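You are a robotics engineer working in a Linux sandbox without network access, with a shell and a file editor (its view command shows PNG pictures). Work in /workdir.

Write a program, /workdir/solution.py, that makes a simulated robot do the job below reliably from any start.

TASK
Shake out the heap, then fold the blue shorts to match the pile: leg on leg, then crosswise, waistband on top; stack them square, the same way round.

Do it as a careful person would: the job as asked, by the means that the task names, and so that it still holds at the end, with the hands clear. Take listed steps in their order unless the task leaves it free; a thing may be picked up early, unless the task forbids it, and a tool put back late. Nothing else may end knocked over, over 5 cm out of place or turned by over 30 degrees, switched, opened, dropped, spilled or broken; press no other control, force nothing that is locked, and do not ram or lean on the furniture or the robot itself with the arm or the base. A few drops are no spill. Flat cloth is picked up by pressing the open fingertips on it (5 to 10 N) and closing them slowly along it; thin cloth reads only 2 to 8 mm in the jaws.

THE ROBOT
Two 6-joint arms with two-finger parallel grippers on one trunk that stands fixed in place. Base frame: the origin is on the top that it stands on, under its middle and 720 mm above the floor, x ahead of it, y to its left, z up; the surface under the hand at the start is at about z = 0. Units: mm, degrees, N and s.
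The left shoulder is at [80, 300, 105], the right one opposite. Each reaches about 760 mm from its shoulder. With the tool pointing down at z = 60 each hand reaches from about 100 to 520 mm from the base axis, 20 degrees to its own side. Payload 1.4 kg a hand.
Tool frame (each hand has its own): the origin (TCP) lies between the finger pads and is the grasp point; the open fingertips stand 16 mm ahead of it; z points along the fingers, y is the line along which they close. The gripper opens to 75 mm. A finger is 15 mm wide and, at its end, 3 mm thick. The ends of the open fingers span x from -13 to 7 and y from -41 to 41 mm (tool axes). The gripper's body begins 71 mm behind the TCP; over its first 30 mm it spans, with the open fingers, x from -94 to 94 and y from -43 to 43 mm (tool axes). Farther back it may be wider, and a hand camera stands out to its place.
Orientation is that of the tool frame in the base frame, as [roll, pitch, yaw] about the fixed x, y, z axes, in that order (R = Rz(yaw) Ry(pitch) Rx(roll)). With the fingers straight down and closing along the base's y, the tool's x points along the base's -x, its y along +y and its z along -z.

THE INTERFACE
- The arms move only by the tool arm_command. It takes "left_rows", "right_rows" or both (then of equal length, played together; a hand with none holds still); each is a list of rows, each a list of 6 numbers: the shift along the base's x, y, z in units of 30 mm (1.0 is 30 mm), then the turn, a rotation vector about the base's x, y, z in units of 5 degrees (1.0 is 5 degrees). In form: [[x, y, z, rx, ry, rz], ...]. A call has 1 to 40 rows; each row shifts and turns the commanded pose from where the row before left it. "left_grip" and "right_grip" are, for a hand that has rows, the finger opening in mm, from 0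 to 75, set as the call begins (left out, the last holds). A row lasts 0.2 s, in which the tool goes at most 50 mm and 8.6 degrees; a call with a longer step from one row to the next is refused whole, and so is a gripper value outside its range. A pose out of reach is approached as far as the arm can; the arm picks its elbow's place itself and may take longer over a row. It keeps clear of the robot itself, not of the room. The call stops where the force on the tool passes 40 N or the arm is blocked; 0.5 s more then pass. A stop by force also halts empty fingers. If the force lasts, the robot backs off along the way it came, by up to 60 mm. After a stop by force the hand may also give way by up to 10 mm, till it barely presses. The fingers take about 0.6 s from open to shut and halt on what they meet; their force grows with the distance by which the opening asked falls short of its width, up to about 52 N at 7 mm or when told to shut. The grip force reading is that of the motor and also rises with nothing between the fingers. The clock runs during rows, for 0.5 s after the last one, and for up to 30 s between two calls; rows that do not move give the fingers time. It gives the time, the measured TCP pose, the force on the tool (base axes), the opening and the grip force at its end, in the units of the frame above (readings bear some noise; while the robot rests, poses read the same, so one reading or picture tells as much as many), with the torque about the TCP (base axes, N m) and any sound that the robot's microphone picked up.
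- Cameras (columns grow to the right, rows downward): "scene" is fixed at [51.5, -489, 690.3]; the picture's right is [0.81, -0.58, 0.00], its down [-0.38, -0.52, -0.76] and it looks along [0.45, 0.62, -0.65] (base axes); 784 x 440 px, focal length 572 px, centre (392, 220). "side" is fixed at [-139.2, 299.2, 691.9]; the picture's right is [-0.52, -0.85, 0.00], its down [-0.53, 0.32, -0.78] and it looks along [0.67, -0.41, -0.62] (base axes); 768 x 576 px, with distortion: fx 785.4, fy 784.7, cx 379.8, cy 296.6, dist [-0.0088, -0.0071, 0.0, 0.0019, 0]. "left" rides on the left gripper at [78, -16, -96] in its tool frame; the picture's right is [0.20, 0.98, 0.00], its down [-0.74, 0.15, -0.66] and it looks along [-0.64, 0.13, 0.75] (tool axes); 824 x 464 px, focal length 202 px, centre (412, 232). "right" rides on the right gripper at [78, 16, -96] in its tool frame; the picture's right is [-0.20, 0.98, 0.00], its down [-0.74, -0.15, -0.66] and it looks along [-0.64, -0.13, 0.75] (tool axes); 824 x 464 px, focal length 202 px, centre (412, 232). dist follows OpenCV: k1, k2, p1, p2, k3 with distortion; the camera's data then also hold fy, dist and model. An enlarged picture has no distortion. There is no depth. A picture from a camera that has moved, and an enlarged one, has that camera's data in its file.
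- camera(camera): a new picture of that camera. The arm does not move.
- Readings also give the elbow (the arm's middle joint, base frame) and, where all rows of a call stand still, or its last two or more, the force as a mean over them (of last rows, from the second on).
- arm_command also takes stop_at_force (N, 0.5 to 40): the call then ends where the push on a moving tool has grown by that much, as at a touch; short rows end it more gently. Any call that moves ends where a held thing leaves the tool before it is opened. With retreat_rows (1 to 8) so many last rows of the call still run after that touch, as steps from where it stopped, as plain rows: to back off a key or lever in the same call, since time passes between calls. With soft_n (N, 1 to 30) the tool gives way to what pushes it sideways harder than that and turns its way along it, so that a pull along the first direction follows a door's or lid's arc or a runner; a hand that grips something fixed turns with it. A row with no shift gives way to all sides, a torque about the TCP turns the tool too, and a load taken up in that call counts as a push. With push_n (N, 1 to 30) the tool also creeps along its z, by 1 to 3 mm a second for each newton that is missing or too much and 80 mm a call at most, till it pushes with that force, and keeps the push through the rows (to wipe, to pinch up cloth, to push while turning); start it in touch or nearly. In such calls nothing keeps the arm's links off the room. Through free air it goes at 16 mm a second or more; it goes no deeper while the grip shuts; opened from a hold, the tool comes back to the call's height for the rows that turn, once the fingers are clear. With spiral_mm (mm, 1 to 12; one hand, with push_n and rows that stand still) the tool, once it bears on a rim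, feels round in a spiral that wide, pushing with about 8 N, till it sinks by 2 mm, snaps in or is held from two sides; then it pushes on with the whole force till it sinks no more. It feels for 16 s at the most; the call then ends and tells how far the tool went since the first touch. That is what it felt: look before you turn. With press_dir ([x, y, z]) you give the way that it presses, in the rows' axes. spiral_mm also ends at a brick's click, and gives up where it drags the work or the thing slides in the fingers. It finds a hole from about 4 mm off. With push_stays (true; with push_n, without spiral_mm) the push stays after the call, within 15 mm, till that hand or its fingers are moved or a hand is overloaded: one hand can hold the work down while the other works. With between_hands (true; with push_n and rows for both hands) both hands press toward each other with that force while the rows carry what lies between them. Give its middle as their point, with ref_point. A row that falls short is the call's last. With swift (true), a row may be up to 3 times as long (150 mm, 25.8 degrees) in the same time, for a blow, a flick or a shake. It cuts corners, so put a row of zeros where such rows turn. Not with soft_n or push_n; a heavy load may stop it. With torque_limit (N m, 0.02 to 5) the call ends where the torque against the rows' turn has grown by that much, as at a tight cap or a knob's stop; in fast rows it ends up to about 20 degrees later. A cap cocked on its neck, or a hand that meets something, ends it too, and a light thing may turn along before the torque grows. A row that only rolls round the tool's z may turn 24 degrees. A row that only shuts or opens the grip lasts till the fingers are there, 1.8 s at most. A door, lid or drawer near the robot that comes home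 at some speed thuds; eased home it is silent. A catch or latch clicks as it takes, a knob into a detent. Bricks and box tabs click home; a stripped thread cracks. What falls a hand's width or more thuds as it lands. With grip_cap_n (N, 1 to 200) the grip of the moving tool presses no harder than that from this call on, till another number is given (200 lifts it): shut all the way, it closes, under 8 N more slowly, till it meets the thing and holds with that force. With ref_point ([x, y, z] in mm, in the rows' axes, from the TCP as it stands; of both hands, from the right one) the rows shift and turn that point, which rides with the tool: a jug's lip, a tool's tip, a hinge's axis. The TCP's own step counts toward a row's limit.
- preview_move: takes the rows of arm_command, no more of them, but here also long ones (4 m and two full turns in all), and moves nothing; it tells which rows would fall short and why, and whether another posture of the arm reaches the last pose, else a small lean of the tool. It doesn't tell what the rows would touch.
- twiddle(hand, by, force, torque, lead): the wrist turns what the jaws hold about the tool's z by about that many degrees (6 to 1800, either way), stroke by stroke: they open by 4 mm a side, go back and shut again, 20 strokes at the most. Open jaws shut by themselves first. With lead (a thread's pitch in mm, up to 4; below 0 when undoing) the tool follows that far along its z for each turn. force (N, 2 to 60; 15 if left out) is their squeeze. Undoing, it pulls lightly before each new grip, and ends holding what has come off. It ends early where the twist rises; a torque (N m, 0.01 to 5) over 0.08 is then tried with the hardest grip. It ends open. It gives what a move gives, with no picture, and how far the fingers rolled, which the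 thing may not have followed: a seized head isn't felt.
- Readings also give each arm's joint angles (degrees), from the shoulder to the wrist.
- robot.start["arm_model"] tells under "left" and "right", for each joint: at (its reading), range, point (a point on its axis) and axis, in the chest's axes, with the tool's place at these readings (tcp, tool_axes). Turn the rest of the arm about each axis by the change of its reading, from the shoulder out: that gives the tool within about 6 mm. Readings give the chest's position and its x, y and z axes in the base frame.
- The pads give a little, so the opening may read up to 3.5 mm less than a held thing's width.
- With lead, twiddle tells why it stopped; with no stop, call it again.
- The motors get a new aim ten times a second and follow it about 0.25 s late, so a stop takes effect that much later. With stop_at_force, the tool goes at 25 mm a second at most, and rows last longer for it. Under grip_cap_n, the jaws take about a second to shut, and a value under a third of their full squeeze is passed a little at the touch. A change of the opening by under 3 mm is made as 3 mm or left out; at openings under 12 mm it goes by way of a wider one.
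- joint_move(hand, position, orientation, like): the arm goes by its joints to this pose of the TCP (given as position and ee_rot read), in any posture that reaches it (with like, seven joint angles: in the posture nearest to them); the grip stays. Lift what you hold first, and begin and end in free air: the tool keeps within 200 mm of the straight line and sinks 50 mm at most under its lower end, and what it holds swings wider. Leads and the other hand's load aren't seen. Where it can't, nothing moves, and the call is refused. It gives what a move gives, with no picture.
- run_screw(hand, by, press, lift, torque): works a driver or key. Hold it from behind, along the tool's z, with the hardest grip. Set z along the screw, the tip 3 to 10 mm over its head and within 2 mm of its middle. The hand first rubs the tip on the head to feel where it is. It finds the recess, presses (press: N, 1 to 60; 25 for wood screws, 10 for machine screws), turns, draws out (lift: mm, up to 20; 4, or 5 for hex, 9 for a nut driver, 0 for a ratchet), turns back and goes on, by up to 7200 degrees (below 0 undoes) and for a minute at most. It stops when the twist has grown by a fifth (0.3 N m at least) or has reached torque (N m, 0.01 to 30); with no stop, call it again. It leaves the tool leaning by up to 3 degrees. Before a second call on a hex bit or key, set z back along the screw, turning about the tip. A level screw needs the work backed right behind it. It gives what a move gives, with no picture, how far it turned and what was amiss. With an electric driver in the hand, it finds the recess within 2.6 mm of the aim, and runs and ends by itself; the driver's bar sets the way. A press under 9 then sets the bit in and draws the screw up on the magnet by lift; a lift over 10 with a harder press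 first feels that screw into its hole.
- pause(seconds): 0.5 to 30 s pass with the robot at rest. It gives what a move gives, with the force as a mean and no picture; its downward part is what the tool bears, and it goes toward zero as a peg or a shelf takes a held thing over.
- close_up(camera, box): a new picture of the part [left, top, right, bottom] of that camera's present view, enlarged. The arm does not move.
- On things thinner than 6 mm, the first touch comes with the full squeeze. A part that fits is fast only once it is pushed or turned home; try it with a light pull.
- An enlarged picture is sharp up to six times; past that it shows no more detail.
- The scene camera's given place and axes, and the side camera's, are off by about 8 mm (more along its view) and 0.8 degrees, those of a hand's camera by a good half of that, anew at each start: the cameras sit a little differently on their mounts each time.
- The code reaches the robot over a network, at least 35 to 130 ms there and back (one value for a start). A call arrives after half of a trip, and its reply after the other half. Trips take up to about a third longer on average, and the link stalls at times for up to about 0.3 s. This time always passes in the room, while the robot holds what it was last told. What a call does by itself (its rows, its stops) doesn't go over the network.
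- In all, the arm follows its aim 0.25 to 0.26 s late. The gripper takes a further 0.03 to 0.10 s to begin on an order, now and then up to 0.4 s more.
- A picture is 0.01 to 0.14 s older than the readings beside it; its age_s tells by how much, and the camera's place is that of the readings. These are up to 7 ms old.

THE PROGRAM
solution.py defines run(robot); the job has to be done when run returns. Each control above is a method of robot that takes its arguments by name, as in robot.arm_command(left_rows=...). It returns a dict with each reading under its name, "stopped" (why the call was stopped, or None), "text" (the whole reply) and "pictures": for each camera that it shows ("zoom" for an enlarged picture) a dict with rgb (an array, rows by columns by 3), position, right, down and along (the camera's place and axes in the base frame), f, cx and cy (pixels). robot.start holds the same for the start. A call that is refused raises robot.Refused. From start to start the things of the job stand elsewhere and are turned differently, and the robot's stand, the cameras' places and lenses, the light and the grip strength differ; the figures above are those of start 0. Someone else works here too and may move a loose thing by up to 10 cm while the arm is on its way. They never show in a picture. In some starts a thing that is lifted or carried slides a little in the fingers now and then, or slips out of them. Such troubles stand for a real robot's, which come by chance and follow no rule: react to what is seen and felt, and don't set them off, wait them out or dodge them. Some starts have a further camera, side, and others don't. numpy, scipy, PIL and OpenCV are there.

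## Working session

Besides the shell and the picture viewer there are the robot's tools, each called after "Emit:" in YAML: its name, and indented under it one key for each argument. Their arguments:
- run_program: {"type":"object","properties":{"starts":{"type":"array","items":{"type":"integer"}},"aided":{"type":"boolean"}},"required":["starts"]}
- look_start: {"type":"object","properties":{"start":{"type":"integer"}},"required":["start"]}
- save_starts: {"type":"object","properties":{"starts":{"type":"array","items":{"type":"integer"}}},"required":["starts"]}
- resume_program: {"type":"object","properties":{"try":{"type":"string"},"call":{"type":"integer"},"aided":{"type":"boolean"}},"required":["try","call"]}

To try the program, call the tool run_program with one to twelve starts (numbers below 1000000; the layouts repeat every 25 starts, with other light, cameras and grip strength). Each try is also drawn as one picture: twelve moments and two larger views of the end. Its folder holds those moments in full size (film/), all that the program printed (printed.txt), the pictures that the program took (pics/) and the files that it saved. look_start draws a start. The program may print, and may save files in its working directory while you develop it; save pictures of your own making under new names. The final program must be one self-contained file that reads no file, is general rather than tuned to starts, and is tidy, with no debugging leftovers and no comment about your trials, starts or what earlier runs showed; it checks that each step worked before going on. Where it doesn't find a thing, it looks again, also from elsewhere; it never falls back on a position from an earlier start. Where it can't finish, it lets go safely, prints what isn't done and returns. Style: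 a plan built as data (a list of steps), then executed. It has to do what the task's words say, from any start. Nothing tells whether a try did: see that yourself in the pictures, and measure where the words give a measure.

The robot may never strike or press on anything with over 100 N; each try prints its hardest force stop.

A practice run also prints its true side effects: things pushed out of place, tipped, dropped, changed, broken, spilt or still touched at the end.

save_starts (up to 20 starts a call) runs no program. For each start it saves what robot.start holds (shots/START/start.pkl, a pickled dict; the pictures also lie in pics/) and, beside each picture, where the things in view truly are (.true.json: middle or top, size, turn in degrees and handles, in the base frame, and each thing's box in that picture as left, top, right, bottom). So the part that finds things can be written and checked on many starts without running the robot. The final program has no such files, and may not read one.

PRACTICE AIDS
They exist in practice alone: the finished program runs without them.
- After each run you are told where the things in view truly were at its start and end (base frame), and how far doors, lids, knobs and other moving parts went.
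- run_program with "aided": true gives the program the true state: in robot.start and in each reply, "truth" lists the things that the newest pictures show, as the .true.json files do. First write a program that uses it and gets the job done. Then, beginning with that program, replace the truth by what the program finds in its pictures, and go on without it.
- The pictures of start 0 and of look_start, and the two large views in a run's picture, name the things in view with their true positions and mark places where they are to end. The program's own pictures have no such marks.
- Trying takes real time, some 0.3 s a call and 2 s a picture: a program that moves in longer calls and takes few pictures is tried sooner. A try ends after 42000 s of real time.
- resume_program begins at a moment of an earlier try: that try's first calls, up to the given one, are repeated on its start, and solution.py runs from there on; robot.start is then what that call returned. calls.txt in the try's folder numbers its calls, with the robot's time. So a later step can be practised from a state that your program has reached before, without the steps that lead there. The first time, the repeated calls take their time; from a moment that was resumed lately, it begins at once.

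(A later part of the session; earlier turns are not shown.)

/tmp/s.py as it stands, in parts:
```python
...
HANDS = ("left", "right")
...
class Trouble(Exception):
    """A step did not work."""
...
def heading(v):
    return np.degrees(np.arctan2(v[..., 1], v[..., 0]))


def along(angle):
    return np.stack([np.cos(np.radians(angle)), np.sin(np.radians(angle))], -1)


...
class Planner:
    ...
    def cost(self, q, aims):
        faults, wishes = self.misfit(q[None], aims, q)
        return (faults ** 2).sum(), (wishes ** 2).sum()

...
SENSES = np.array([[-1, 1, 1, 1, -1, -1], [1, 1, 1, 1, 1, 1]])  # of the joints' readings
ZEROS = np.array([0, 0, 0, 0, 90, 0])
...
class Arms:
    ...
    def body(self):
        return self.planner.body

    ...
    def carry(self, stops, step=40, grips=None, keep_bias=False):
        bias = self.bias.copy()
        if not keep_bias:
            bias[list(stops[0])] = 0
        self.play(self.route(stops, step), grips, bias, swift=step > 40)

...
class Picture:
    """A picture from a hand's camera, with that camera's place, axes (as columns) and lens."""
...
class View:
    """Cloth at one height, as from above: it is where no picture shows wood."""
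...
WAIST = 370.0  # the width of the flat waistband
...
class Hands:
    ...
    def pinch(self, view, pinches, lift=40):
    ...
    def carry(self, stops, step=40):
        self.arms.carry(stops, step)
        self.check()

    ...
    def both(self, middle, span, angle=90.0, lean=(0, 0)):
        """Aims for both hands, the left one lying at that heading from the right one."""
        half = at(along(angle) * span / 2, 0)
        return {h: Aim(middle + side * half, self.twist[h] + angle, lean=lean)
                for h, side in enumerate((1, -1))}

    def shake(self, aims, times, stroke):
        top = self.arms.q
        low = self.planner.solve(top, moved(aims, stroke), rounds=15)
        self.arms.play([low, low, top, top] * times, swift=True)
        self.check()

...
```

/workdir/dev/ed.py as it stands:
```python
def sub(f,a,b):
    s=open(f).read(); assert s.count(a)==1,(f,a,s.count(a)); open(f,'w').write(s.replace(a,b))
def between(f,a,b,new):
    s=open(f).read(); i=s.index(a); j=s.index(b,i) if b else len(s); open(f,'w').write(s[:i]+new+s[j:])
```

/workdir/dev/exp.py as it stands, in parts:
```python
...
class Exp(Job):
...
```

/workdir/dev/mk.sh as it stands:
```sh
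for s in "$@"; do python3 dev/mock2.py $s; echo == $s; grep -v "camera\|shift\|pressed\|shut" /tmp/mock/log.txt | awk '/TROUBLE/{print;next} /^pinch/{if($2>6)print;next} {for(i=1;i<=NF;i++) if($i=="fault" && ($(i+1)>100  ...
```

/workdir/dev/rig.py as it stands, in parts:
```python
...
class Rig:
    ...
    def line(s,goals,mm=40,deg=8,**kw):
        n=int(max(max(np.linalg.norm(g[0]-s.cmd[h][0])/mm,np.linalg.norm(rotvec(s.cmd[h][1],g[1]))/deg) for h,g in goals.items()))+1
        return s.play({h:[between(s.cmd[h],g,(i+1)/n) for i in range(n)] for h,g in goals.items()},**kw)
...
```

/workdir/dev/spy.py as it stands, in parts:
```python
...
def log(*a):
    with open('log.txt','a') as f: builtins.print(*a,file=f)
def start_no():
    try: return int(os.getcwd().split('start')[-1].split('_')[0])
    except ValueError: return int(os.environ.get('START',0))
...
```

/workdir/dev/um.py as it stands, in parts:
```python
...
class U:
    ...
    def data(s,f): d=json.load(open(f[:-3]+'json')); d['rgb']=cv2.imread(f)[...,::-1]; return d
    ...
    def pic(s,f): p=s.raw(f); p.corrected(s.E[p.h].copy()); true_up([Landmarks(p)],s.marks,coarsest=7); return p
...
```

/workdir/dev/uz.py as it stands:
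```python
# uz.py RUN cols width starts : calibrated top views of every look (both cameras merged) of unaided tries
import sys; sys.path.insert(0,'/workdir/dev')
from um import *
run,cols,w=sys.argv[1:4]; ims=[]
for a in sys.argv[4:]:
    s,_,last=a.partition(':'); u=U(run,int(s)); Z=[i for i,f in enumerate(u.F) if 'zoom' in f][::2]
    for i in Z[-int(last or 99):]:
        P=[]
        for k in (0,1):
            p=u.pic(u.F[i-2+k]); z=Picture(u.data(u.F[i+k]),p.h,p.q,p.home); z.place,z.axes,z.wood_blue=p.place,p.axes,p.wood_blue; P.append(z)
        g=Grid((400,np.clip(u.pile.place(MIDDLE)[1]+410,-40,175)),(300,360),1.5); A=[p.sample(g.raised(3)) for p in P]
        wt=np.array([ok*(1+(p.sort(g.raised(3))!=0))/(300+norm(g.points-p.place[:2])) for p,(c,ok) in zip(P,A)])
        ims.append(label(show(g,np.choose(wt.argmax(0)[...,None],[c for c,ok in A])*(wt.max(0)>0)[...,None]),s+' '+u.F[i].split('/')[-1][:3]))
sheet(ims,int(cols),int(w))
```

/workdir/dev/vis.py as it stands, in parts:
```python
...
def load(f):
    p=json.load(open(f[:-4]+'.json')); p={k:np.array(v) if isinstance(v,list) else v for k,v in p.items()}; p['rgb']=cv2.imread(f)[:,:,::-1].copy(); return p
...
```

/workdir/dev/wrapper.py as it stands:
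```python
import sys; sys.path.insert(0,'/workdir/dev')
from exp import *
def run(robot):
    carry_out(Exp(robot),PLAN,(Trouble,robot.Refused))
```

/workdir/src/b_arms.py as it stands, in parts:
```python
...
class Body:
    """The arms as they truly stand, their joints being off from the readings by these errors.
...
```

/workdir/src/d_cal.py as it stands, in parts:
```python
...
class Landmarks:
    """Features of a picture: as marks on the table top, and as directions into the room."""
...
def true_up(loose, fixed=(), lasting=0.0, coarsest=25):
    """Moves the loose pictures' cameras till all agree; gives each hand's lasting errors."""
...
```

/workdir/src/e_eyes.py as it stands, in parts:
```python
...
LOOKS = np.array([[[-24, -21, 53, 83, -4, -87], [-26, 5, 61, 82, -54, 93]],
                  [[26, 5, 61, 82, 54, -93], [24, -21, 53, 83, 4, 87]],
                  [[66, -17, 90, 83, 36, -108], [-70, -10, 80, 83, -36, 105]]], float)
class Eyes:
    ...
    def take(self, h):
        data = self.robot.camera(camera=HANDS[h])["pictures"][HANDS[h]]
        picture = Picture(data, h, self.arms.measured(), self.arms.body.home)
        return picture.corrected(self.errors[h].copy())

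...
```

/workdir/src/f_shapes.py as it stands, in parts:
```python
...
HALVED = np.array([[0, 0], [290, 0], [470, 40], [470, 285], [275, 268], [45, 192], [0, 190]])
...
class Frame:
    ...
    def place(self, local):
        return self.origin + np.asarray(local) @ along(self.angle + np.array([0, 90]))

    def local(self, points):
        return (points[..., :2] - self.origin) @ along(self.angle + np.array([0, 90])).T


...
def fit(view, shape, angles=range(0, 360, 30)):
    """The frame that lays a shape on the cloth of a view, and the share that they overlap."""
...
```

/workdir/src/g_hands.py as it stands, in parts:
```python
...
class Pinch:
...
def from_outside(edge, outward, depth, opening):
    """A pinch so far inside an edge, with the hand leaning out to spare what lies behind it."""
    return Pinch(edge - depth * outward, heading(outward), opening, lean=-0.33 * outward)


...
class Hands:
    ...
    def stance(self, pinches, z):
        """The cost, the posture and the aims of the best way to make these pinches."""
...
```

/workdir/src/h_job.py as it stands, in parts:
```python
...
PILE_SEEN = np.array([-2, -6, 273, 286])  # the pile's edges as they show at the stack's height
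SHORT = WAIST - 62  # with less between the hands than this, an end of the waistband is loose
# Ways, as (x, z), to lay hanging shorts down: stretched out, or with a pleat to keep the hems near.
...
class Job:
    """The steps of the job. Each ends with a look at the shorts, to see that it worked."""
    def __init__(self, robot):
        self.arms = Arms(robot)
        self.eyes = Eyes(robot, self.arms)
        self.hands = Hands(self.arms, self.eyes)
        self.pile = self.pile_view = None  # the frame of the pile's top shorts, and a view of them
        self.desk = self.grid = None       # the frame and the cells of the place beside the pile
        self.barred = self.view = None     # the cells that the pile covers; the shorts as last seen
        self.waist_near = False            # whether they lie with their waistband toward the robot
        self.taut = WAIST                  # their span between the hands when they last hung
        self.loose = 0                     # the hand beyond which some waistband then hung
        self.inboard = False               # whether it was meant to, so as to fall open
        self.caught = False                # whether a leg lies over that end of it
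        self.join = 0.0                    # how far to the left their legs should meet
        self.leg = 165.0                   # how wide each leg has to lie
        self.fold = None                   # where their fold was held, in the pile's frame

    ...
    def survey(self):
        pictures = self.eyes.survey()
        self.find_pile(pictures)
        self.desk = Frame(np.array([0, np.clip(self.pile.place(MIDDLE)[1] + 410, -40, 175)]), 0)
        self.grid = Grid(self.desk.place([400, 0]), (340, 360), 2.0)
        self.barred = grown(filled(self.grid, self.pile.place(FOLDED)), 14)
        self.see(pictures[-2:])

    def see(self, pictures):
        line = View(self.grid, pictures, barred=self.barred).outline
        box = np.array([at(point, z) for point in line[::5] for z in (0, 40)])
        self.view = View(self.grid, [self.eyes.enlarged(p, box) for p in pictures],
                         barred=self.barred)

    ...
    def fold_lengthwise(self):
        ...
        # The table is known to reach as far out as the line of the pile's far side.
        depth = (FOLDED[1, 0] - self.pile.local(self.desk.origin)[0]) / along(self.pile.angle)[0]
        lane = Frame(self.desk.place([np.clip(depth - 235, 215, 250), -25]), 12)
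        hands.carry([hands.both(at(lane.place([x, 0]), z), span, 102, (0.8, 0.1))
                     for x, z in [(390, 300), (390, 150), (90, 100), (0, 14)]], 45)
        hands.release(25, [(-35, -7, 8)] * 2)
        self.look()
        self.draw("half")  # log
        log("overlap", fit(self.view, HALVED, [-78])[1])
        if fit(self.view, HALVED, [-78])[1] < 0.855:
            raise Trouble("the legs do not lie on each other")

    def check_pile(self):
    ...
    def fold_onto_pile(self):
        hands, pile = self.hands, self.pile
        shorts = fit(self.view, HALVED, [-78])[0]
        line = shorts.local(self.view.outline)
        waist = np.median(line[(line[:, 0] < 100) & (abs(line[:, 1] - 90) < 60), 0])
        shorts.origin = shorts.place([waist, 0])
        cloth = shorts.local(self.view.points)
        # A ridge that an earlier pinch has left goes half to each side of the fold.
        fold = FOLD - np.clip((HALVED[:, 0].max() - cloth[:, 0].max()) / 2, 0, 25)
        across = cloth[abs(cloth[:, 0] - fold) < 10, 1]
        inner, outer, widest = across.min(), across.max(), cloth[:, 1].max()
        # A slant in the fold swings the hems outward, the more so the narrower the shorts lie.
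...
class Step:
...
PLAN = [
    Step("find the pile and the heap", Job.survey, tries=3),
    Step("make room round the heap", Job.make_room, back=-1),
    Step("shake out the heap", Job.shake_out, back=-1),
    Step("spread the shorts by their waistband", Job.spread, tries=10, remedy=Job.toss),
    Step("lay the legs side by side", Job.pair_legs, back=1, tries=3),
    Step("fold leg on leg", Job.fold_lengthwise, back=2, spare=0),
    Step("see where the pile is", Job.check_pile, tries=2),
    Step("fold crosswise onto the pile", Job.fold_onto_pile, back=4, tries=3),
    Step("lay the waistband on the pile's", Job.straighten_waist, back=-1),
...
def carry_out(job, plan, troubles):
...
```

```bash
cd /workdir; for d in runs/04[37]_* runs/05[56]*; do [ -f $d/log.txt ] || continue; echo "$(basename $d) $(grep -h '^end' $d/log.txt | sed 's/.*\]\] \([0-9.]*\) pile.*/\1/' | tr '\n' ' ') | $(grep -h '^end' $d/log.txt | tail -1 | sed 's/quad.*//; s/, /,/g') $(grep -h '^edges' $d/log.txt | tail -1) $(grep camera $d/log.txt | tail -1 | sed 's/.*\]\], //')"; done; python3 -c "
import json;t=json.load(open('shots/460/pics/000_scene.true.json'));print(json.dumps(t)[:1800])"; cat dev/spy.py
```

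```text
043_start375 89.0 86.0 77.0  | end [[62,301,50],[117,276,44],[-13,167,58],[-18,163,37],[-5,-8,55]]  edges [-20. -15.  -5.  13.] 0.3, 77.0)
043_start376 89.0 88.0 86.0  | end [[76,254,43],[137,243,48],[-11,155,73],[-19,184,47],[-4,28,62]]  edges [-20.  -1.  -5.   3.] 0.29, 86.0)
043_start377 89.0 77.0  | end [[66,282,42],[110,270,44],[-7,154,49],[29,144,44],[3,-9,53]]  edges [-8. -9. -3.  7.] 0.28, 77.0)
043_start378 94.0 91.0 85.0  | end [[69,290,51],[129,281,44],[1,146,75],[7,181,60],[8,-3,52]]  edges [ -8. -13.   9.  11.] 0.3, 85.0)
043_start379 101.0 87.0  | end [[82,280,44],[153,290,44],[10,161,87],[13,175,43],[-20,33,39]]  edges [-22.  -3.  19.  21.] 0.3, 87.0)
043_start380 87.0 86.0 74.0  | end [[47,276,46],[99,253,44],[-7,153,66],[-12,151,34],[9,-21,54]]  edges [-14. -19.  -5.  -1.] 0.31, 74.0)
043_start387  |   0.3, 68.0)
043_start394 87.0 83.0 77.0  | end [[77,270,44],[133,220,44],[-17,151,64],[5,156,45],[16,-15,53]]  edges [-22.  -9.   1.  21.] 0.3, 77.0)
043_start395 93.0 76.0  | end [[85,283,50],[134,274,44],[-17,164,44],[45,136,44],[-13,-8,51]]  edges [-16.  -7.   1.   9.] 0.29, 76.0)
043_start396  |   0.37, 48.0)
043_start398 88.0 85.0 74.0  | end [[71,289,57],[107,284,44],[-4,169,63],[-16,162,39],[-9,-6,57]]  edges [-24.  -9.  -3.  13.] 0.3, 74.0)
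043_start399 98.0 83.0  | end [[94,294,44],[127,269,44],[-3,145,58],[28,119,44],[-4,-10,57]]  edges [-18. -25.   3.  15.] 0.31, 83.0)
047_start427 90.0 90.0 86.0  | end [[96,295,44],[152,275,44],[-20,155,58],[28,152,44],[5,26,57]]  edges [-16.  -3.   7.  15.] 0.29, 86.0)
047_start435 94.0 94.0 94.0 83.0  | end [[98,276,62],[146,305,39],[1,142,63],[22,124,46],[20,-8,58]]  edges [-14. -17.   9.  21.] 0.31, 83.0)
047_start436 95.0 95.0 93.0 81.0  | end [[57,286,45],[153,270,44],[13,153,58],[35,179,43],[14,10,45]]  edges [-0. -3. 15.  7.] 0.3, 81.0)
047_start437 90.0 90.0 81.0  | end [[69,297,53],[129,285,44],[6,181,69],[18,170,52],[-1,6,53]]  edges [-12.  19. -37.   7.] 0.31, 81.0)
047_start439 86.0 86.0 78.0  | end [[97,288,47],[156,262,44],[-6,163,56],[32,157,44],[-3,-3,49]]  edges [-12.  -5.   5.  11.] 0.3, 78.0)
047_start440 87.0 87.0 73.0  | end [[67,294,48],[119,256,44],[2,168,58],[10,192,54],[2,17,48]]  edges [-4. -5.  3.  9.] 0.29, 73.0)
047_start441 90.0 90.0 79.0  | end [[91,292,44],[129,283,44],[5,153,72],[-4,162,47],[16,-2,58]]  edges [-12.  -5.   5.  15.] 0.3, 79.0)
047_start442 91.0 91.0 89.0 74.0  | end [[59,287,53],[134,293,43],[-18,157,63],[28,138,45],[-5,-5,49]]  edges [-10. -11.   9.   9.] 0.32, 74.0)
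047_start443 89.0 89.0 83.0  | end [[80,267,44],[140,282,44],[8,168,53],[23,159,48],[19,4,56]]  edges [-4. -5. 11.  9.] 0.28, 83.0)
047_start444 87.0 87.0 74.0  | end [[95,274,44],[141,257,44],[7,157,55],[19,143,43],[13,-9,48]]  edges [ -6. -13.  15.  11.] 0.3, 74.0)
047_start445 88.0 88.0 89.0 79.0  | end [[64,291,54],[120,267,44],[-5,170,70],[5,180,48],[-3,5,53]]  edges [-10.  -1.   5.   9.] 0.3, 79.0)
047_start446 91.0 91.0 92.0 83.0  | end [[42,274,46],[103,309,42],[-3,180,76],[23,175,48],[-3,23,59]]  edges [ -8.   1. -11.  27.] 0.3, 83.0)
055_start389 94.0 94.0 89.0 80.0  | end [[49,260,27],[93,224,44],[10,174,69],[12,184,44],[-13,11,45]]  edges [-14. -17. -11.   7.] 0.3, 80.0)
056_start446 93.0 93.0 83.0  | end [[104,258,45],[127,306,47],[1,171,60],[57,162,45],[7,12,63]]  edges [-4. -3. -1. 27.] 0.3, 83.0)
{"time_s": 0.0, "things": [{"name": "blue shorts", "centre": [437.0, 148.0, 34.0], "corners": [[403.0, 292.0, 3.0], [349.0, 68.0, 1.0], [498.0, 47.0, 34.0], [523.0, 276.0, 2.0]], "top_z": 115.0, "own_corners": [[476.0, 123.0, 1.0], [512.0, 248.0, 1.0], [414.0, 283.0, 5.0], [339.0, 153.0, 2.0]], "lies_open": 0.18, "neck": [443.0, 226.0, 1.0], "box": [345, 260, 529, 395]}, {"name": "folded shorts", "centre": [450.0, -295.0, 34.0], "size": [317.0, 278.0, 16.0], "yaw": 93.0, "tilt": 0, "foot_top_z": [26.0, 42.0], "box": [77, 363, 231, 440]}, {"name": "folded shorts", "centre": [469.0, -293.0, 18.0], "size": [317.0, 278.0, 16.0], "yaw": 90.0, "tilt": 0, "foot_top_z": [7.0, 28.0], "box": [114, 372, 121, 387]}, {"name": "clothes board", "centre": [454.0, -298.0, 5.0], "size": [330.0, 350.0, 10.0], "yaw": 92.0, "tilt": 0, "foot_top_z": [0.0, 10.0], "box": [75, 313, 245, 440]}]}
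import time,pickle,os,numpy as np,builtins
np.set_printoptions(suppress=True,precision=1,linewidth=200)
def log(*a):
    with open('log.txt','a') as f: builtins.print(*a,file=f)
def start_no():
    try: return int(os.getcwd().split('start')[-1].split('_')[0])
    except ValueError: return int(os.environ.get('START',0))
class Spy:
    """logs every call; keeps the newest truth"""
    def __init__(s,robot):
        s.r=robot; s.start=robot.start; s.Refused=robot.Refused; s.n=0; s.t0=time.time(); s.truth={}; s.keep(robot.start); s.c0=time.process_time(); s.rec=open('calls.pkl','wb'); s.dump('start',{},robot.start)
    def dump(s,name,kw,r): pickle.dump((s.n,name,kw,{k:v for k,v in r.items() if k!='pictures'}),s.rec); s.rec.flush()
    def keep(s,r):
        for t in r.get('truth') or []:
            if not(t['name']=='folded shorts' and t['centre'][2]<25): s.truth[t['name']]=t
    def __getattr__(s,name):
        def call(**kw):
            cpu=time.process_time()-s.c0
            r=getattr(s.r,name)(**kw); s.n+=1; s.keep(r); s.dump(name,kw,r)
            head=f"#{s.n} t={r.get('time_s')} real={time.time()-s.t0:.0f} cpu={cpu:.2f}"
            if name in('camera','close_up'):
                log(head,name,*kw.values(),*[(np.array(t['own_corners']+[t['neck']]).astype(int).tolist(),t['lies_open'],t['top_z']) for t in r.get('truth') or [] if t['name']=='blue shorts' and 'neck' in t])
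            else:
                extra=[l for l in r['text'].split('\n') if l and not l.startswith(('time_s','left_','right_','chest','left joints','right joints'))]
                log(head,len(kw.get('left_rows',[])),{k:v for k,v in kw.items() if 'rows' not in k} or '',*[f"{h[0].upper()}{np.array(r[h+'_position']).round()} F{np.array(r[h+'_wrist_force']).round()} w{r[h+'_grip_width']}/{r[h+'_gripper_force']:.0f}" for h in('left','right')],'n%s'%np.int32(s.truth.get('blue shorts',{}).get('neck',[])),'STOP '+str(r['stopped']) if r['stopped'] else '',*extra)
            s.c0=time.process_time()
            return r
        return call
```

```bash
cd /workdir; ls shots | tr '\n' ' ' | tail -c 400; echo; python3 dev/uz.py 044 4 400 427; python3 - <<'E'
import cv2
im=cv2.imread('/workdir/view/a.jpg'); cv2.imwrite('/workdir/view/a.jpg',im[:667])
E
cat src/c_pics.py | sed -n 95,168p
```

```text
0 1 10 11 12 13 14 15 16 17 18 19 2 20 21 22 23 24 25 26 27 28 29 3 30 31 32 33 34 35 36 37 38 39 4 428 448 449 450 451 452 453 454 455 456 457 458 459 460 461 462 463 464 465 466 467 468 469 470 471 5 6 7 8 9 
    def rays(self, pixels):
        """Directions in the camera's own axes."""
        flat = (pixels - self.centre) / self.focus
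        return unit(np.concatenate([flat, np.ones_like(flat[..., :1])], -1))

    def sample(self, points):
        """The colours in which points appear, and which of them are in view."""
        uv = self.pixels(points).astype(np.float32)
        inside = cv2.remap(self.clear, uv, None, cv2.INTER_NEAREST) > 0
        return cv2.remap(self.rgb, uv, None, cv2.INTER_LINEAR, None, cv2.BORDER_REPLICATE), inside

    def sort(self, points):
        """1 where points appear on blue cloth, -1 where on wood, 0 where hidden or unseen."""
        rgb, inside = self.sample(points)
        rgb = cv2.GaussianBlur(rgb, (0, 0), 0.7)
        blue = blueness(rgb) - self.wood_blue
        cloth = grown(grown(blue > 0.43, -1), 2) & (blue > 0.3)
        wood = grown((blue < 0.15) & (rgb[..., 0] > 0.42 * self.wood_red), 1) & ~cloth
        return (1.0 * cloth - wood).astype(np.float32) * inside

    def lines(self, points):
        """How much a raster of points, 1 mm apart, looks like thin dark lines on the cloth."""
        shade = blurred(np.log(self.sample(points)[0][..., 1:].sum(-1) + 10), 1)
        dark = cv2.morphologyEx(shade, cv2.MORPH_BLACKHAT, disc(4))
        return np.minimum(dark, 0.1) * grown(self.sort(points) > 0, -3)


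class View:
    """Cloth at one height, as from above: it is where no picture shows wood."""

    def __init__(self, grid, pictures, z=3.0, barred=False):
        self.grid, self.pictures, self.z = grid, pictures, z
        self.open = ~(np.zeros(grid.shape, bool) | barred)
        votes = np.array([picture.sort(grid.raised(z)) for picture in pictures])
        self.sorts = np.where(votes.min(0) < 0, -1, votes.max(0)).astype(np.float32)
        blue = grown(grown((self.sorts > 0) & self.open, -2), 2)
        count, labels, stats, _ = cv2.connectedComponentsWithStats(blue.astype(np.uint8))
        if count < 2 or stats[1:, 4].max() * grid.cell ** 2 < 8000:
            raise Trouble("no blue cloth is in view")
        self.cloth = grown(labels == 1 + stats[1:, 4].argmax(), 2) & (self.sorts > 0)
        self.points = grid.points[self.cloth]
        self.area = len(self.points) * grid.cell ** 2
        self.outline = grid.outline(self.cloth)

    def bends(self):
        """For each point of the outline, the heading out of the cloth and the angle it makes."""
        before, after = (heading(np.roll(self.outline, k, 0) - self.outline) for k in (11, -11))
        angles = (before - after) % 360
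        return after + angles / 2 + 180, angles

    def corners(self):
        """Tip and outward direction of each corner of the outline."""
        headings, angles = self.bends()
        sharpest = np.min([np.roll(angles, k) for k in range(-9, 10)], 0)
        free = self.grid.read(grown(self.sorts < 0, 5), self.outline)
        return [(self.outline[i], along(headings[i]))
                for i in np.flatnonzero((angles <= sharpest) & (angles < 135) & free)]

    def lines(self, grid):
        return np.max([picture.lines(grid.raised(self.z)) for picture in self.pictures], 0)

    def creases(self, points):
        """How strongly the cloth's colour changes at these points, as at an edge or a fold."""
        low, high = points.reshape(-1, 2).min(0), points.reshape(-1, 2).max(0)
        fine = Grid((low + high) / 2, (high - low) / 2 + 10, 1.0)
        layers = []
        for picture in self.pictures:
            rgb, seen = picture.sample(fine.raised(self.z))
            shade = blurred(np.log(rgb[..., 1:].sum(-1) + 10), 1)
            change = cv2.morphologyEx(shade, cv2.MORPH_GRADIENT, disc(2))
            layers.append(change * grown(seen, -4))
        return fine.read(np.max(layers, 0), points)

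Traceback (most recent call last):
  File "/workdir/dev/uz.py", line 6, in <module>
    s,_,last=a.partition(':'); u=U(run,int(s)); Z=[i for i,f in enumerate(u.F) if 'zoom' in f][::2]
                                 ~^^^^^^^^^^^^
  File "/workdir/dev/um.py", line 8, in __init__
    s.d=f'/workdir/runs/{run}_start{start}'; st=pickle.load(open(f'/workdir/shots/{start}/start.pkl','rb')); s.start=start
                                                            ~~~~^^^^^^^^^^^^^^^^^^^^^^^^^^^^^^^^^^^^^^^^^^
FileNotFoundError: [Errno 2] No such file or directory: '/workdir/shots/427/start.pkl'
```

View /workdir/view/a.jpg

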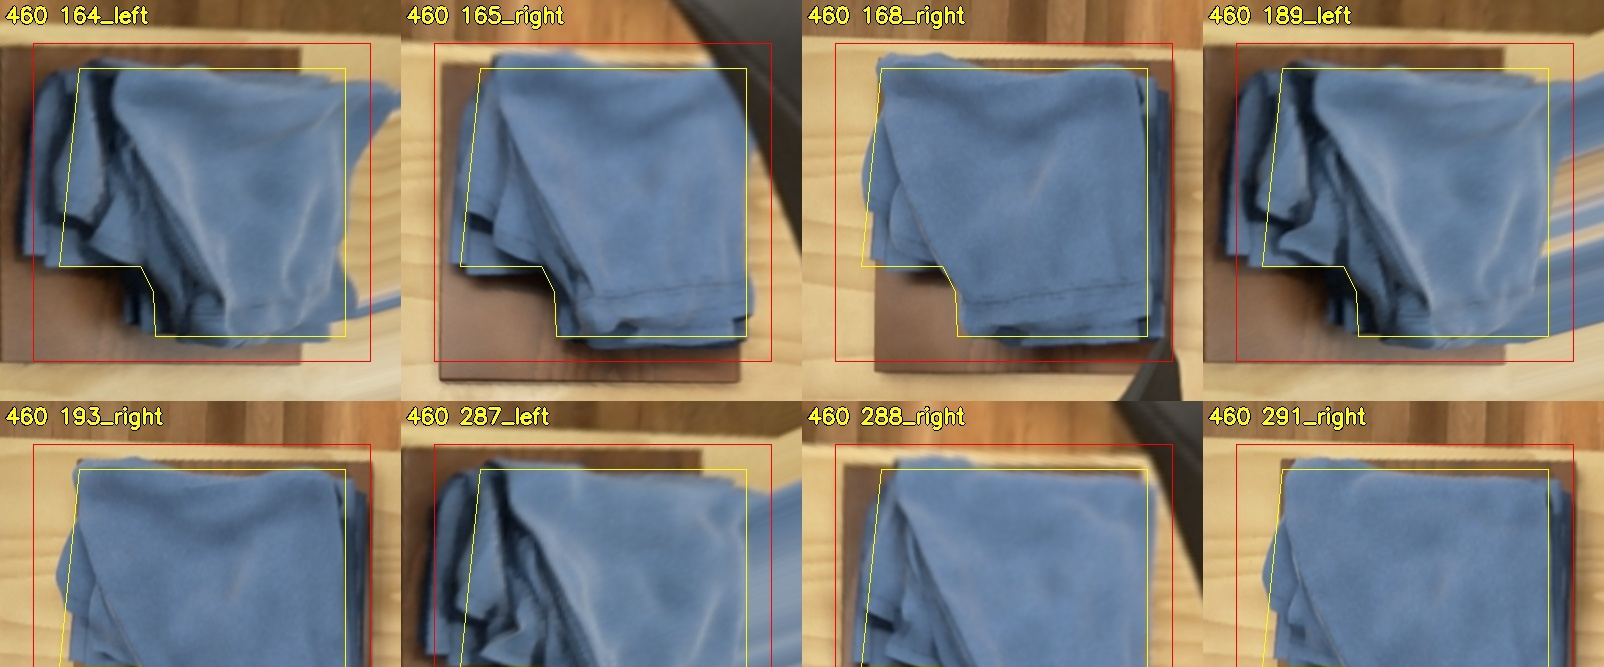

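Emit:
save_starts:
  starts: [427]

```text
shots/427: start.pkl, pics/000_scene.true.json, pics/000_right.true.json, pics/000_left.true.json, pics/000_side.true.json
```

```bash
cd /workdir; python3 dev/uz.py 044 4 400 427; python3 - <<'E'
import cv2
im=cv2.imread('/workdir/view/a.jpg'); a=im[:667]
z=[cv2.imread(f'/workdir/runs/057_start469/pics/{n}') for n in sorted(__import__('os').listdir('/workdir/runs/057_start469/pics')) if n[:3] in('144','145') and n.endswith('png')]
import numpy as np
z=[cv2.resize(i,(800,int(800*i.shape[0]/i.shape[1]))) for i in z]; H=max(i.shape[0] for i in z)
z=np.hstack([np.pad(i,((0,H-i.shape[0]),(0,0),(0,0))) for i in z])
cv2.imwrite('/workdir/view/a.jpg',np.vstack([a[:,:1600],z]))
E
grep -n "close_up" runs/057_start469/calls.txt | head -12;  grep -n "close_up" runs/044_start427/calls.txt | head -14
```

```text
13:13 12.7 s close_up
14:14 12.8 s close_up
43:43 62.1 s close_up
44:44 62.2 s close_up
68:68 113.2 s close_up
69:69 113.3 s close_up
92:92 163.4 s close_up
93:93 163.4 s close_up
119:119 208.9 s close_up
120:120 209.0 s close_up
156:156 270.3 s close_up
157:157 270.4 s close_up
13:13 12.5 s close_up
14:14 12.6 s close_up
66:66 80.2 s close_up
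67:67 80.3 s close_up
92:92 133.0 s close_up
93:93 133.1 s close_up
136:136 175.6 s close_up
137:137 175.7 s close_up
158:158 219.3 s close_up
159:159 219.4 s close_up
187:187 273.3 s close_up
188:188 273.4 s close_up
216:216 310.7 s close_up
217:217 310.8 s close_up
```

View /workdir/view/a.jpg

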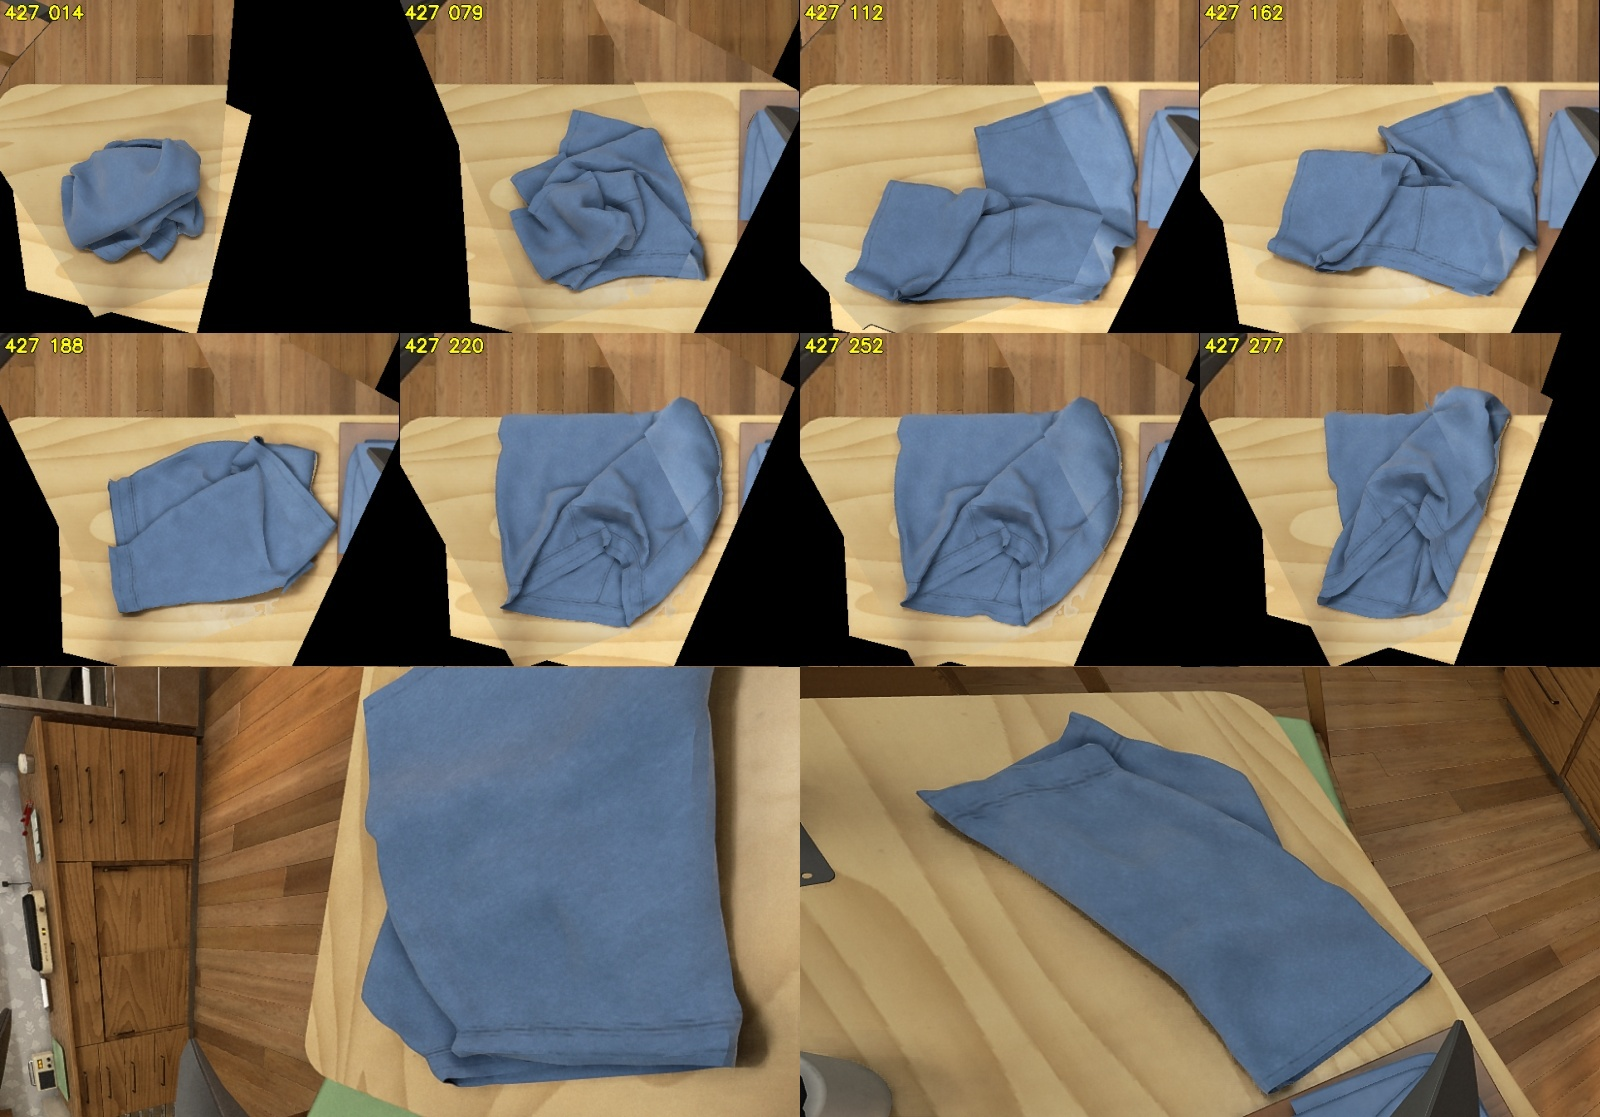

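```bash
cd /workdir; cat >> dev/exp.py <<'E'
    def resume_u(s,run,start):
        from um import U
        u=U(run,start); e=s.eyes; e.errors=u.E; e.marks=u.marks; s.arms.planner.body=Body(u.home,u.E[:,:6]); s.arms.q=LOOKS[0].copy(); s.arms.sent=LOOKS[0].copy()
        e.survey=lambda:u.P; see=s.see; s.see=lambda p:0; s.survey(); s.see=see
        P=[e.take(h) for h in(0,1)]; true_up([Landmarks(p) for p in P],e.marks); s.see(P)
E
cat > dev/uo.py <<'E'
# uo.py : overlap and rehang stance for the halved views of unaided tries
import sys; sys.path.insert(0,'/workdir/dev')
from um import *
def job(run,s,k):
    u=U(run,s); Z=[i for i,f in enumerate(u.F) if 'zoom' in f][::2]; i=Z[k]; P=[]
    for h in (0,1):
        p=u.pic(u.F[i-2+h]); z=Picture(u.data(u.F[i+h]),p.h,p.q,p.home); z.place,z.axes,z.wood_blue=p.place,p.axes,p.wood_blue; P.append(z)
    class R: start=pickle.load(open(f'/workdir/shots/{s}/start.pkl','rb'))
    j=Job(R); j.arms.planner.body=Body(u.home,u.E[:,:6]); j.eyes.survey=lambda:u.P; j.see=lambda p:0; j.survey(); j.arms.q=LOOKS[0].copy()
    j.view=View(j.grid,P,barred=j.barred); return j
def f(a):
    j=job(*a); F,o=fit(j.view,HALVED,[-78]); line=F.local(j.view.outline)
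    w,h=line[(line@[[-1,1],[-1,-1]]).argmax(0)]; out=[a,round(o,3),round(F.angle),w.round(),h.round(),F.place(w).round(),F.place(h).round()]
    for name,P in (('along',{0:Pinch(F.place(w+[45,14]),F.angle,45),1:Pinch(F.place(h+[-30,14]),F.angle+10,50)}),
        ('across',{0:from_outside(F.place(w+[35,0]),along(F.angle-90),22,50),1:from_outside(F.place(h+[-35,0]),along(F.angle-90),22,50)})):
        c,q,aims,_=j.hands.stance(P,0); out+=[name,round(c),[round(a.yaw) for a in aims.values()]]
    return out
if __name__=='__main__':
    from multiprocessing import Pool
    with Pool(2) as p:
        for o in p.map(f,[('057',469,4),('044',427,4)]+[('057',s,-1) for s in (460,461,464,465,467,470,471)],1): print(*o)
E
cat dev/core.py; python3 dev/uo.py; rm -f log.txt
```

```text
import glob as _g
from spy import log
for _f in sorted(_g.glob('/workdir/src/*.py')): exec(compile(open(_f).read(),_f,'exec'))
('057', 469, 4) 0.851 -83 [ 41. -17.] [470.  28.] [186. 263.] [ 282. -157.] along 0 [-83, 107] across 0 [7, 7]
('044', 427, 4) 0.762 -84 [95.  0.] [449.  41.] [199. 273.] [277. -75.] along 0 [-84, 106] across 1 [6, 6]
('057', 460, -1) 0.923 -84 [24.  1.] [467.  22.] [201. 317.] [ 271. -120.] along 0 [-84, 106] across 2 [6, 6]
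('057', 461, -1) 0.905 -79 [4. 4.] [450.   5.] [190. 340.] [273. -98.] along 0 [-79, 111] across 3 [11, 11]
('057', 464, -1) 0.901 -80 [0. 7.] [449.  10.] [186. 300.] [ 269. -141.] along 0 [-80, 110] across 2 [10, 10]
('057', 465, -1) 0.931 -81 [12. -5.] [452.   8.] [163. 270.] [ 244. -163.] along 1 [-81, 109] across 2 [9, 9]
('057', 467, -1) 0.915 -81 [14. -2.] [456.  21.] [184. 370.] [278. -63.] along 1 [99, 109] across 3 [9, 9]
('057', 470, -1) 0.914 -82 [ 8. -2.] [440.  18.] [199. 358.] [279. -67.] along 0 [-82, 108] across 2 [8, 8]
('057', 471, -1) 0.939 -74 [4. 8.] [432.   8.] [136. 306.] [ 251. -107.] along 168 [-74, 116] across 16 [16, 16]
```

```bash
cd /workdir; grep -h "^overlap" runs/04*/log.txt runs/039*/log.txt | awk '{printf "%.3f\n",$2}' | sort | tr '\n' ' '; echo; python3 - <<'E'
import sys; sys.path.insert(0,'dev')
from ed import sub
f='src/h_job.py'
sub(f,'''        self.waist_near = False
        tips, y, span = self.arms.tips(), self.desk.origin[1] + 25, 400
        top = hands.both([390, y, 390], span)
        hands.carry([hands.both([370, tips[:, 1].mean(), 200], hands.span() + 50,
                                heading(tips[0] - tips[1]) % 360 - 25),
                     hands.both([380, y, 330], span - 35, 120), top], 50)
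        hands.shake(top, 2, (30, 0, -60))
''','''        self.waist_near, tips = False, self.arms.tips()
        self.lay_halves([hands.both([370, tips[:, 1].mean(), 200], hands.span() + 50,
                                    heading(tips[0] - tips[1]) % 360 - 25),
                         hands.both([380, self.desk.origin[1] + 25, 330], 365, 120)], 400, 2)
        self.find_halves(FAIR)

    def lay_halves(self, way, span, shakes):
        """Lifts the held centre line along a way, shakes the halves down and lays them crosswise."""
        hands = self.hands
        top = hands.both([390, self.desk.origin[1] + 25, 390], span)
        hands.carry([*way, top], 50)
        hands.shake(top, shakes, (30, 0, -60))
''')
sub(f,'''        log("overlap", fit(self.view, HALVED, [-78])[1])
        if fit(self.view, HALVED, [-78])[1] < 0.855:
            raise Trouble("the legs do not lie on each other")
''','''
    def find_halves(self, least):
        """The frame of the halved shorts, and the share that they overlap with their true shape."""
        shorts, overlap = fit(self.view, HALVED, [-78])
        log("overlap", overlap)
        if overlap < least:
            raise Trouble("the legs do not lie on each other")
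        return shorts, overlap

    def even_halves(self):
        """Lifts halves that lie askew by their centre line once more, so that they hang even."""
        hands, (shorts, overlap) = self.hands, self.find_halves(FAIR)
        if overlap < NEAT:
            line = shorts.local(self.view.outline)
            waist, hem = line[(line @ [[-1, 1], [-1, -1]]).argmax(0)]
            hands.pinch(self.view, {
                0: Pinch(shorts.place(waist + [45, 14]), shorts.angle, 45, least=3.5),
                1: Pinch(shorts.place(hem + [-28, 14]), shorts.angle + 10, 50, least=2.85)})
            span = hands.span() + 35
            self.lay_halves([hands.both([370, self.arms.tips()[:, 1].mean(), 250], span)], span, 4)
            self.find_halves(NEAT)
''')
sub(f,'''        shorts = fit(self.view, HALVED, [-78])[0]
''','''        shorts = self.find_halves(FAIR)[0]
''')
sub(f,'''SHORT = WAIST - 62''','''NEAT, FAIR = 0.865, 0.82  # overlaps with their true shape: of even halves, and of askew ones
SHORT = WAIST - 62''')
sub(f,'''    Step("see where the pile is", Job.check_pile, tries=2),
    Step("fold crosswise onto the pile", Job.fold_onto_pile, back=4, tries=3),''','''    Step("lay the halves even", Job.even_halves, back=-1),
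    Step("see where the pile is", Job.check_pile, tries=2),
    Step("fold crosswise onto the pile", Job.fold_onto_pile, back=5, tries=3),''')
E
python3 dev/build.py /tmp/s.py; cat > dev/wrap_res.py <<'E'
import sys; sys.path.insert(0,'/workdir/dev')
from exp import *
def run(robot):
    job=Exp(robot); job.resume_u('057',start_no())
    carry_out(job,PLAN[6:],(Trouble,robot.Refused))
E
sed -n 115,122p runs/057_start469/calls.txt; cat dev/mock2.py | head -70
```

```text
0.868 0.881 0.889 0.901 0.901 0.906 0.909 0.911 0.911 0.912 0.912 0.913 0.913 0.914 0.914 0.914 0.916 0.916 0.917 0.918 0.920 0.920 0.921 0.922 0.922 0.922 0.922 0.923 0.923 0.924 0.924 0.925 0.925 0.926 0.927 0.927 0.928 0.929 0.929 0.931 0.931 0.932 0.932 0.933 0.934 0.937 
long 1351 101 """Lifts the held centre line along a way, shakes 
1564 lines
115 207.4 s arm_command
116 208.2 s arm_command
117 208.2 s camera
118 208.3 s camera
119 208.9 s close_up
120 209.0 s close_up
121 213.9 s arm_command
122 213.9 s camera
# kinematic dry run with drawn cloth
import sys,os; sys.path.insert(0,'/workdir/dev'); sys.path.insert(0,'/workdir')
from mock import *; import exp,core; from core import *; from data import saved
os.environ['START']=sys.argv[1]; os.makedirs('/tmp/mock',exist_ok=True); os.chdir('/tmp/mock'); open('log.txt','w')
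m=Mock(int(sys.argv[1])%25)
class Fake:
    def __init__(s,P): s.P=np.array(P,float); s.place=np.zeros(3); s.axes=np.eye(3)
    def sort(s,pts): return 2*filled(s.g,s.P).astype(np.float32)-1
    def lines(s,pts): return np.zeros(pts.shape[:2])+.1
def fake(e,P): f=Fake(P); f.g=e.grid; return View(e.grid,[f])
def stackview(j): f=Fake(j.pile.place(FOLDED)); f.g=Grid(j.pile.place(MIDDLE),230,2.); return View(f.g,[f],50)
def survey(s):
    t=s.r.truth['folded shorts']; s.pile=Frame(Frame(np.array(t['centre'][:2]),t['yaw']-90).place([-136,-145]),t['yaw']-90); c=s.pile.place([136,145])
    s.arms.planner.bumps[2:]=[(c,180,45)]; s.desk=Frame(np.array([0,np.clip(c[1]+410,-40,175)]),0); s.grid=Grid(s.desk.place([400,0]),(340,360),2.); s.arms.travel(LOOKS[0])
    oc=s.oc(); F=Frame(oc[3][:2],heading(oc[2]-oc[3])); s.view=fake(s,F.place([[-50,0],[150,20],[150,-200],[-80,-200]]))
    core.heap_holds=lambda v:((F.place([-13,2])+SH,along(F.angle+111)),(F.place([69,23])+SH,along(F.angle+68)))
SH=np.zeros(2)
def look(s):
    if int(sys.argv[1])%25==13 and not SH.any(): SH[:]=70,-100; return s.arms.travel(LOOKS[0],{0:75,1:75})
    z1=s.arms.tips()[1,2]; t=s.arms.tips()[:,:2]; s.arms.travel(LOOKS[0],{0:75,1:75}); f=Frame(t.mean(0),heading(t[0]-t[1])-90); T=s.r.truth['blue shorts']
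    pair=s.arms.q is not None and z1>200
    if pair: f=s.f
    s.f=f; G=6 if pair else 22
    if abs(f.angle)<5:
        T['own_corners']=[list(p)+[0] for p in f.place([[300,-250],[300,250],[0,180],[0,-180]])]; T['neck']=list(f.origin)+[0]; L=300
        s.view=fake(s,f.place([[-10,-175],[L,-250],[L,-G],[L-100,0],[L,G],[L,250],[-10,175]]))
    else: s.view=fake(s,Frame(t[0]+[20,25],-80).place(HALVED))
exp.Exp.survey=survey; exp.Exp.look=look; exp.Exp.draw=lambda *a:0; core.bared=lambda *a:0; [setattr(t,'action',a) for t,a in((PLAN[0],survey),)]; _e=iter([-6,12,40 if os.environ.get('REDO') else 5,-6,12,5]); exp.Exp.see_stack=lambda j:(j.arms.travel(LOOKS[1]),j.arms.travel(np.array([LOOKS[1][0],LOOKS[2][1]])),(stackview(j),np.r_[0,0,0,next(_e)]))[2]; core.waistband=lambda v:np.ones(len(v.outline),bool); exp.waistband_ends=lambda v,n:[(p,-90) for p in waist_corners(v,Frame(np.zeros(2),0))]; exp.Exp.end=lambda s:s.view
def resume(s,run,start):
    survey(s); s.view=saved(run,start,os.environ.get('VIEW','half'))[0]; s.grid=s.view.grid
exp.Exp.resume=resume
_span=Hands.span; Hands.span=lambda s:min(_span(s),365)
import solution; solution.run(m)grep: runs/039*/log.txt: No such file or directory
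```

```bash
cd /workdir; python3 - <<'E'
import sys; sys.path.insert(0,'dev')
from ed import sub
sub('src/h_job.py','"""Lifts the held centre line along a way, shakes the halves down and lays them crosswise."""','"""Lifts the held centre line along a way, shakes the halves down and lays them across."""')
E
python3 dev/build.py /tmp/s.py; cp dev/wrapper.py solution.py; sh dev/mk.sh 0 | tail -8; python3 - <<'E'
import sys,os; sys.path.insert(0,'/workdir/dev')
from uo import *
os.chdir('/tmp')
j=job('057',469,4)
class R:
    Refused=Exception
    def arm_command(s,**k):
        a=j.arms; print(len(k['left_rows']),{x:v for x,v in k.items() if 'rows' not in x},j.arms.body(a.q)[0].round().tolist(),a.q.round().tolist(),round(a.planner.cost(a.q,{})[0],1))
        r=dict(a.reading); r['text']='';r['stopped']=None
        for h,n in enumerate(HANDS): r[n+'_joint angles']=np.insert(a.q[h]*SENSES[h]+ZEROS,2,0).tolist(); r[n+'_grip_width']=5
        return r
j.arms.robot=R(); j.arms.sent=j.arms.q.copy(); j.hands.check_place=lambda *a:0; j.look=lambda:0; j.draw=lambda *a:0; j.arms.anchor=lambda *a:0
j.arms.reading=dict(j.arms.reading)
try: j.even_halves()
except Trouble as t: print(t)
E
cp dev/wrap_res.py solution.py
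```

```text
1564 lines
The shorts lie folded on the pile.
== 0
pinch 12.9 [[-30.0, 41.0, 72.0, 51.0, -8.0, -27.0], [69.0, 22.0, 108.0, 30.0, 34.0, 57.0]] {0: (array([471.,  68.,   0.]), 0, -2), 1: (array([275.,  54.,   0.]), 0, 5)}
18 {'swift': True, 'left_grip': 45.0, 'right_grip': 50.0} [[205.0, 220.0, 55.0], [293.0, -128.0, 55.0]] [[-36.0, -13.0, 129.0, 68.0, 0.0, 44.0], [42.0, 10.0, 106.0, 67.0, -2.0, -66.0]] 0.0
3 {} [[205.0, 220.0, 25.0], [293.0, -128.0, 25.0]] [[-36.0, -11.0, 134.0, 61.0, -0.0, 43.0], [42.0, 13.0, 111.0, 61.0, -2.0, -66.0]] 0.0
5 {} [[205.0, 220.0, 0.0], [293.0, -128.0, 0.0]] [[-36.0, -8.0, 139.0, 54.0, -0.0, 43.0], [42.0, 15.0, 114.0, 55.0, -2.0, -66.0]] 0.0
1 {'grip_cap_n': 25, 'left_grip': 0, 'right_grip': 0} [[205.0, 220.0, 0.0], [293.0, -128.0, 0.0]] [[-36.0, -8.0, 139.0, 54.0, -0.0, 43.0], [42.0, 15.0, 114.0, 55.0, -2.0, -66.0]] 0.0
1 {'grip_cap_n': 45, 'left_grip': 0, 'right_grip': 0} [[205.0, 220.0, 0.0], [293.0, -128.0, 0.0]] [[-36.0, -8.0, 139.0, 54.0, -0.0, 43.0], [42.0, 15.0, 114.0, 55.0, -2.0, -66.0]] 0.0
1 {'grip_cap_n': 200, 'left_grip': 0, 'right_grip': 0} [[205.0, 220.0, 0.0], [293.0, -128.0, 0.0]] [[-36.0, -8.0, 139.0, 54.0, -0.0, 43.0], [42.0, 15.0, 114.0, 55.0, -2.0, -66.0]] 0.0
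3 {} [[205.0, 220.0, 43.0], [293.0, -128.0, 43.0]] [[-36.0, -12.0, 131.0, 65.0, 0.0, 43.0], [42.0, 11.0, 108.0, 65.0, -2.0, -66.0]] 0.0
13 {'swift': True} [[390.0, 287.0, 390.0], [390.0, -106.0, 390.0]] [[-12.0, -5.0, 60.0, 85.0, -5.0, 96.0], [38.0, 8.0, 44.0, 85.0, 4.0, -78.0]] 0.0
16 {'swift': True} [[390.0, 287.0, 390.0], [390.0, -106.0, 390.0]] [[-12.0, -5.0, 60.0, 85.0, -5.0, 96.0], [38.0, 8.0, 44.0, 85.0, 4.0, -78.0]] 0.0
27 {'swift': True} [[209.0, 233.0, 14.0], [291.0, -152.0, 14.0]] [[-56.0, -22.0, 151.0, 49.0, -23.0, 45.0], [50.0, -13.0, 150.0, 17.0, 18.0, -60.0]] 0.0
1 {'left_grip': 25, 'right_grip': 25} [[209.0, 233.0, 14.0], [291.0, -152.0, 14.0]] [[-56.0, -22.0, 151.0, 49.0, -23.0, 45.0], [50.0, -13.0, 150.0, 17.0, 18.0, -60.0]] 0.0
11 {} [[174.0, 226.0, 87.0], [256.0, -159.0, 87.0]] [[-38.0, -16.0, 124.0, 79.0, 1.0, 35.0], [42.0, -2.0, 112.0, 72.0, -2.0, -63.0]] 0.0
the legs do not lie on each other
```

Emit:
resume_program:
  try: "057_start469"
  call: 120
  aided: true

```text
start 469: the program crashed; ended at 257 s after 34 calls; force stops 0; side effects: none; picture: runs/060_start469/film.png
truly, at the start (base frame, mm): blue shorts middle [337.0, 128.0, 34.0], its own corners (two of the hem, then the upper outer ends) [[374.0, 100.0, 1.0], [417.0, 223.0, 1.0], [321.0, 263.0, 5.0], [239.0, 137.0, 2.0]], the middle of its top edge [347.0, 205.0, 1.0], 18% lying open; folded shorts middle [338.0, -340.0, 34.0], turned 87.0 degrees; folded shorts middle [358.0, -343.0, 18.0], turned 84.0 degrees; clothes board middle [341.0, -344.0, 5.0], turned 86.0 degrees
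truly, at the end (base frame, mm): blue shorts middle [368.0, 100.0, 8.0], its own corners (two of the hem, then the upper outer ends) [[459.0, 50.0, 1.0], [514.0, -136.0, 15.0], [340.0, 286.0, 15.0], [333.0, 333.0, 23.0]], the middle of its top edge [187.0, 250.0, 8.0], 57% lying open; folded shorts middle [338.0, -340.0, 34.0], turned 87.0 degrees; folded shorts middle [358.0, -343.0, 18.0], turned 84.0 degrees; clothes board middle [341.0, -344.0, 5.0], turned 86.0 degrees; clay pot middle [350.0, -780.0, 43.0], turned 90.0 degrees
Could not lay the halves even: the legs do not lie on each other.
Could not fold crosswise onto the pile: the legs do not lie on each other.
Could not fold crosswise onto the pile: the legs do not lie on each other.
Traceback (most recent call last):
  File "solution.py", line 5, in run
    carry_out(job,PLAN[6:],(Trouble,robot.Refused))
    ~~~~~~~~~^^^^^^^^^^^^^^^^^^^^^^^^^^^^^^^^^^^^^^
  File "/workdir/src/h_job.py", line 469, in carry_out
    step.action(job)
    ~~~~~~~~~~~^^^^^
  File "/workdir/src/h_job.py", line 415, in smooth
    for place in ([22, self.fold[0, 1] - 65], *(self.fold + [8, 0])):
                       ~~~~~~~~~^^^^^^
TypeError: 'NoneType' object is not subscriptable
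```

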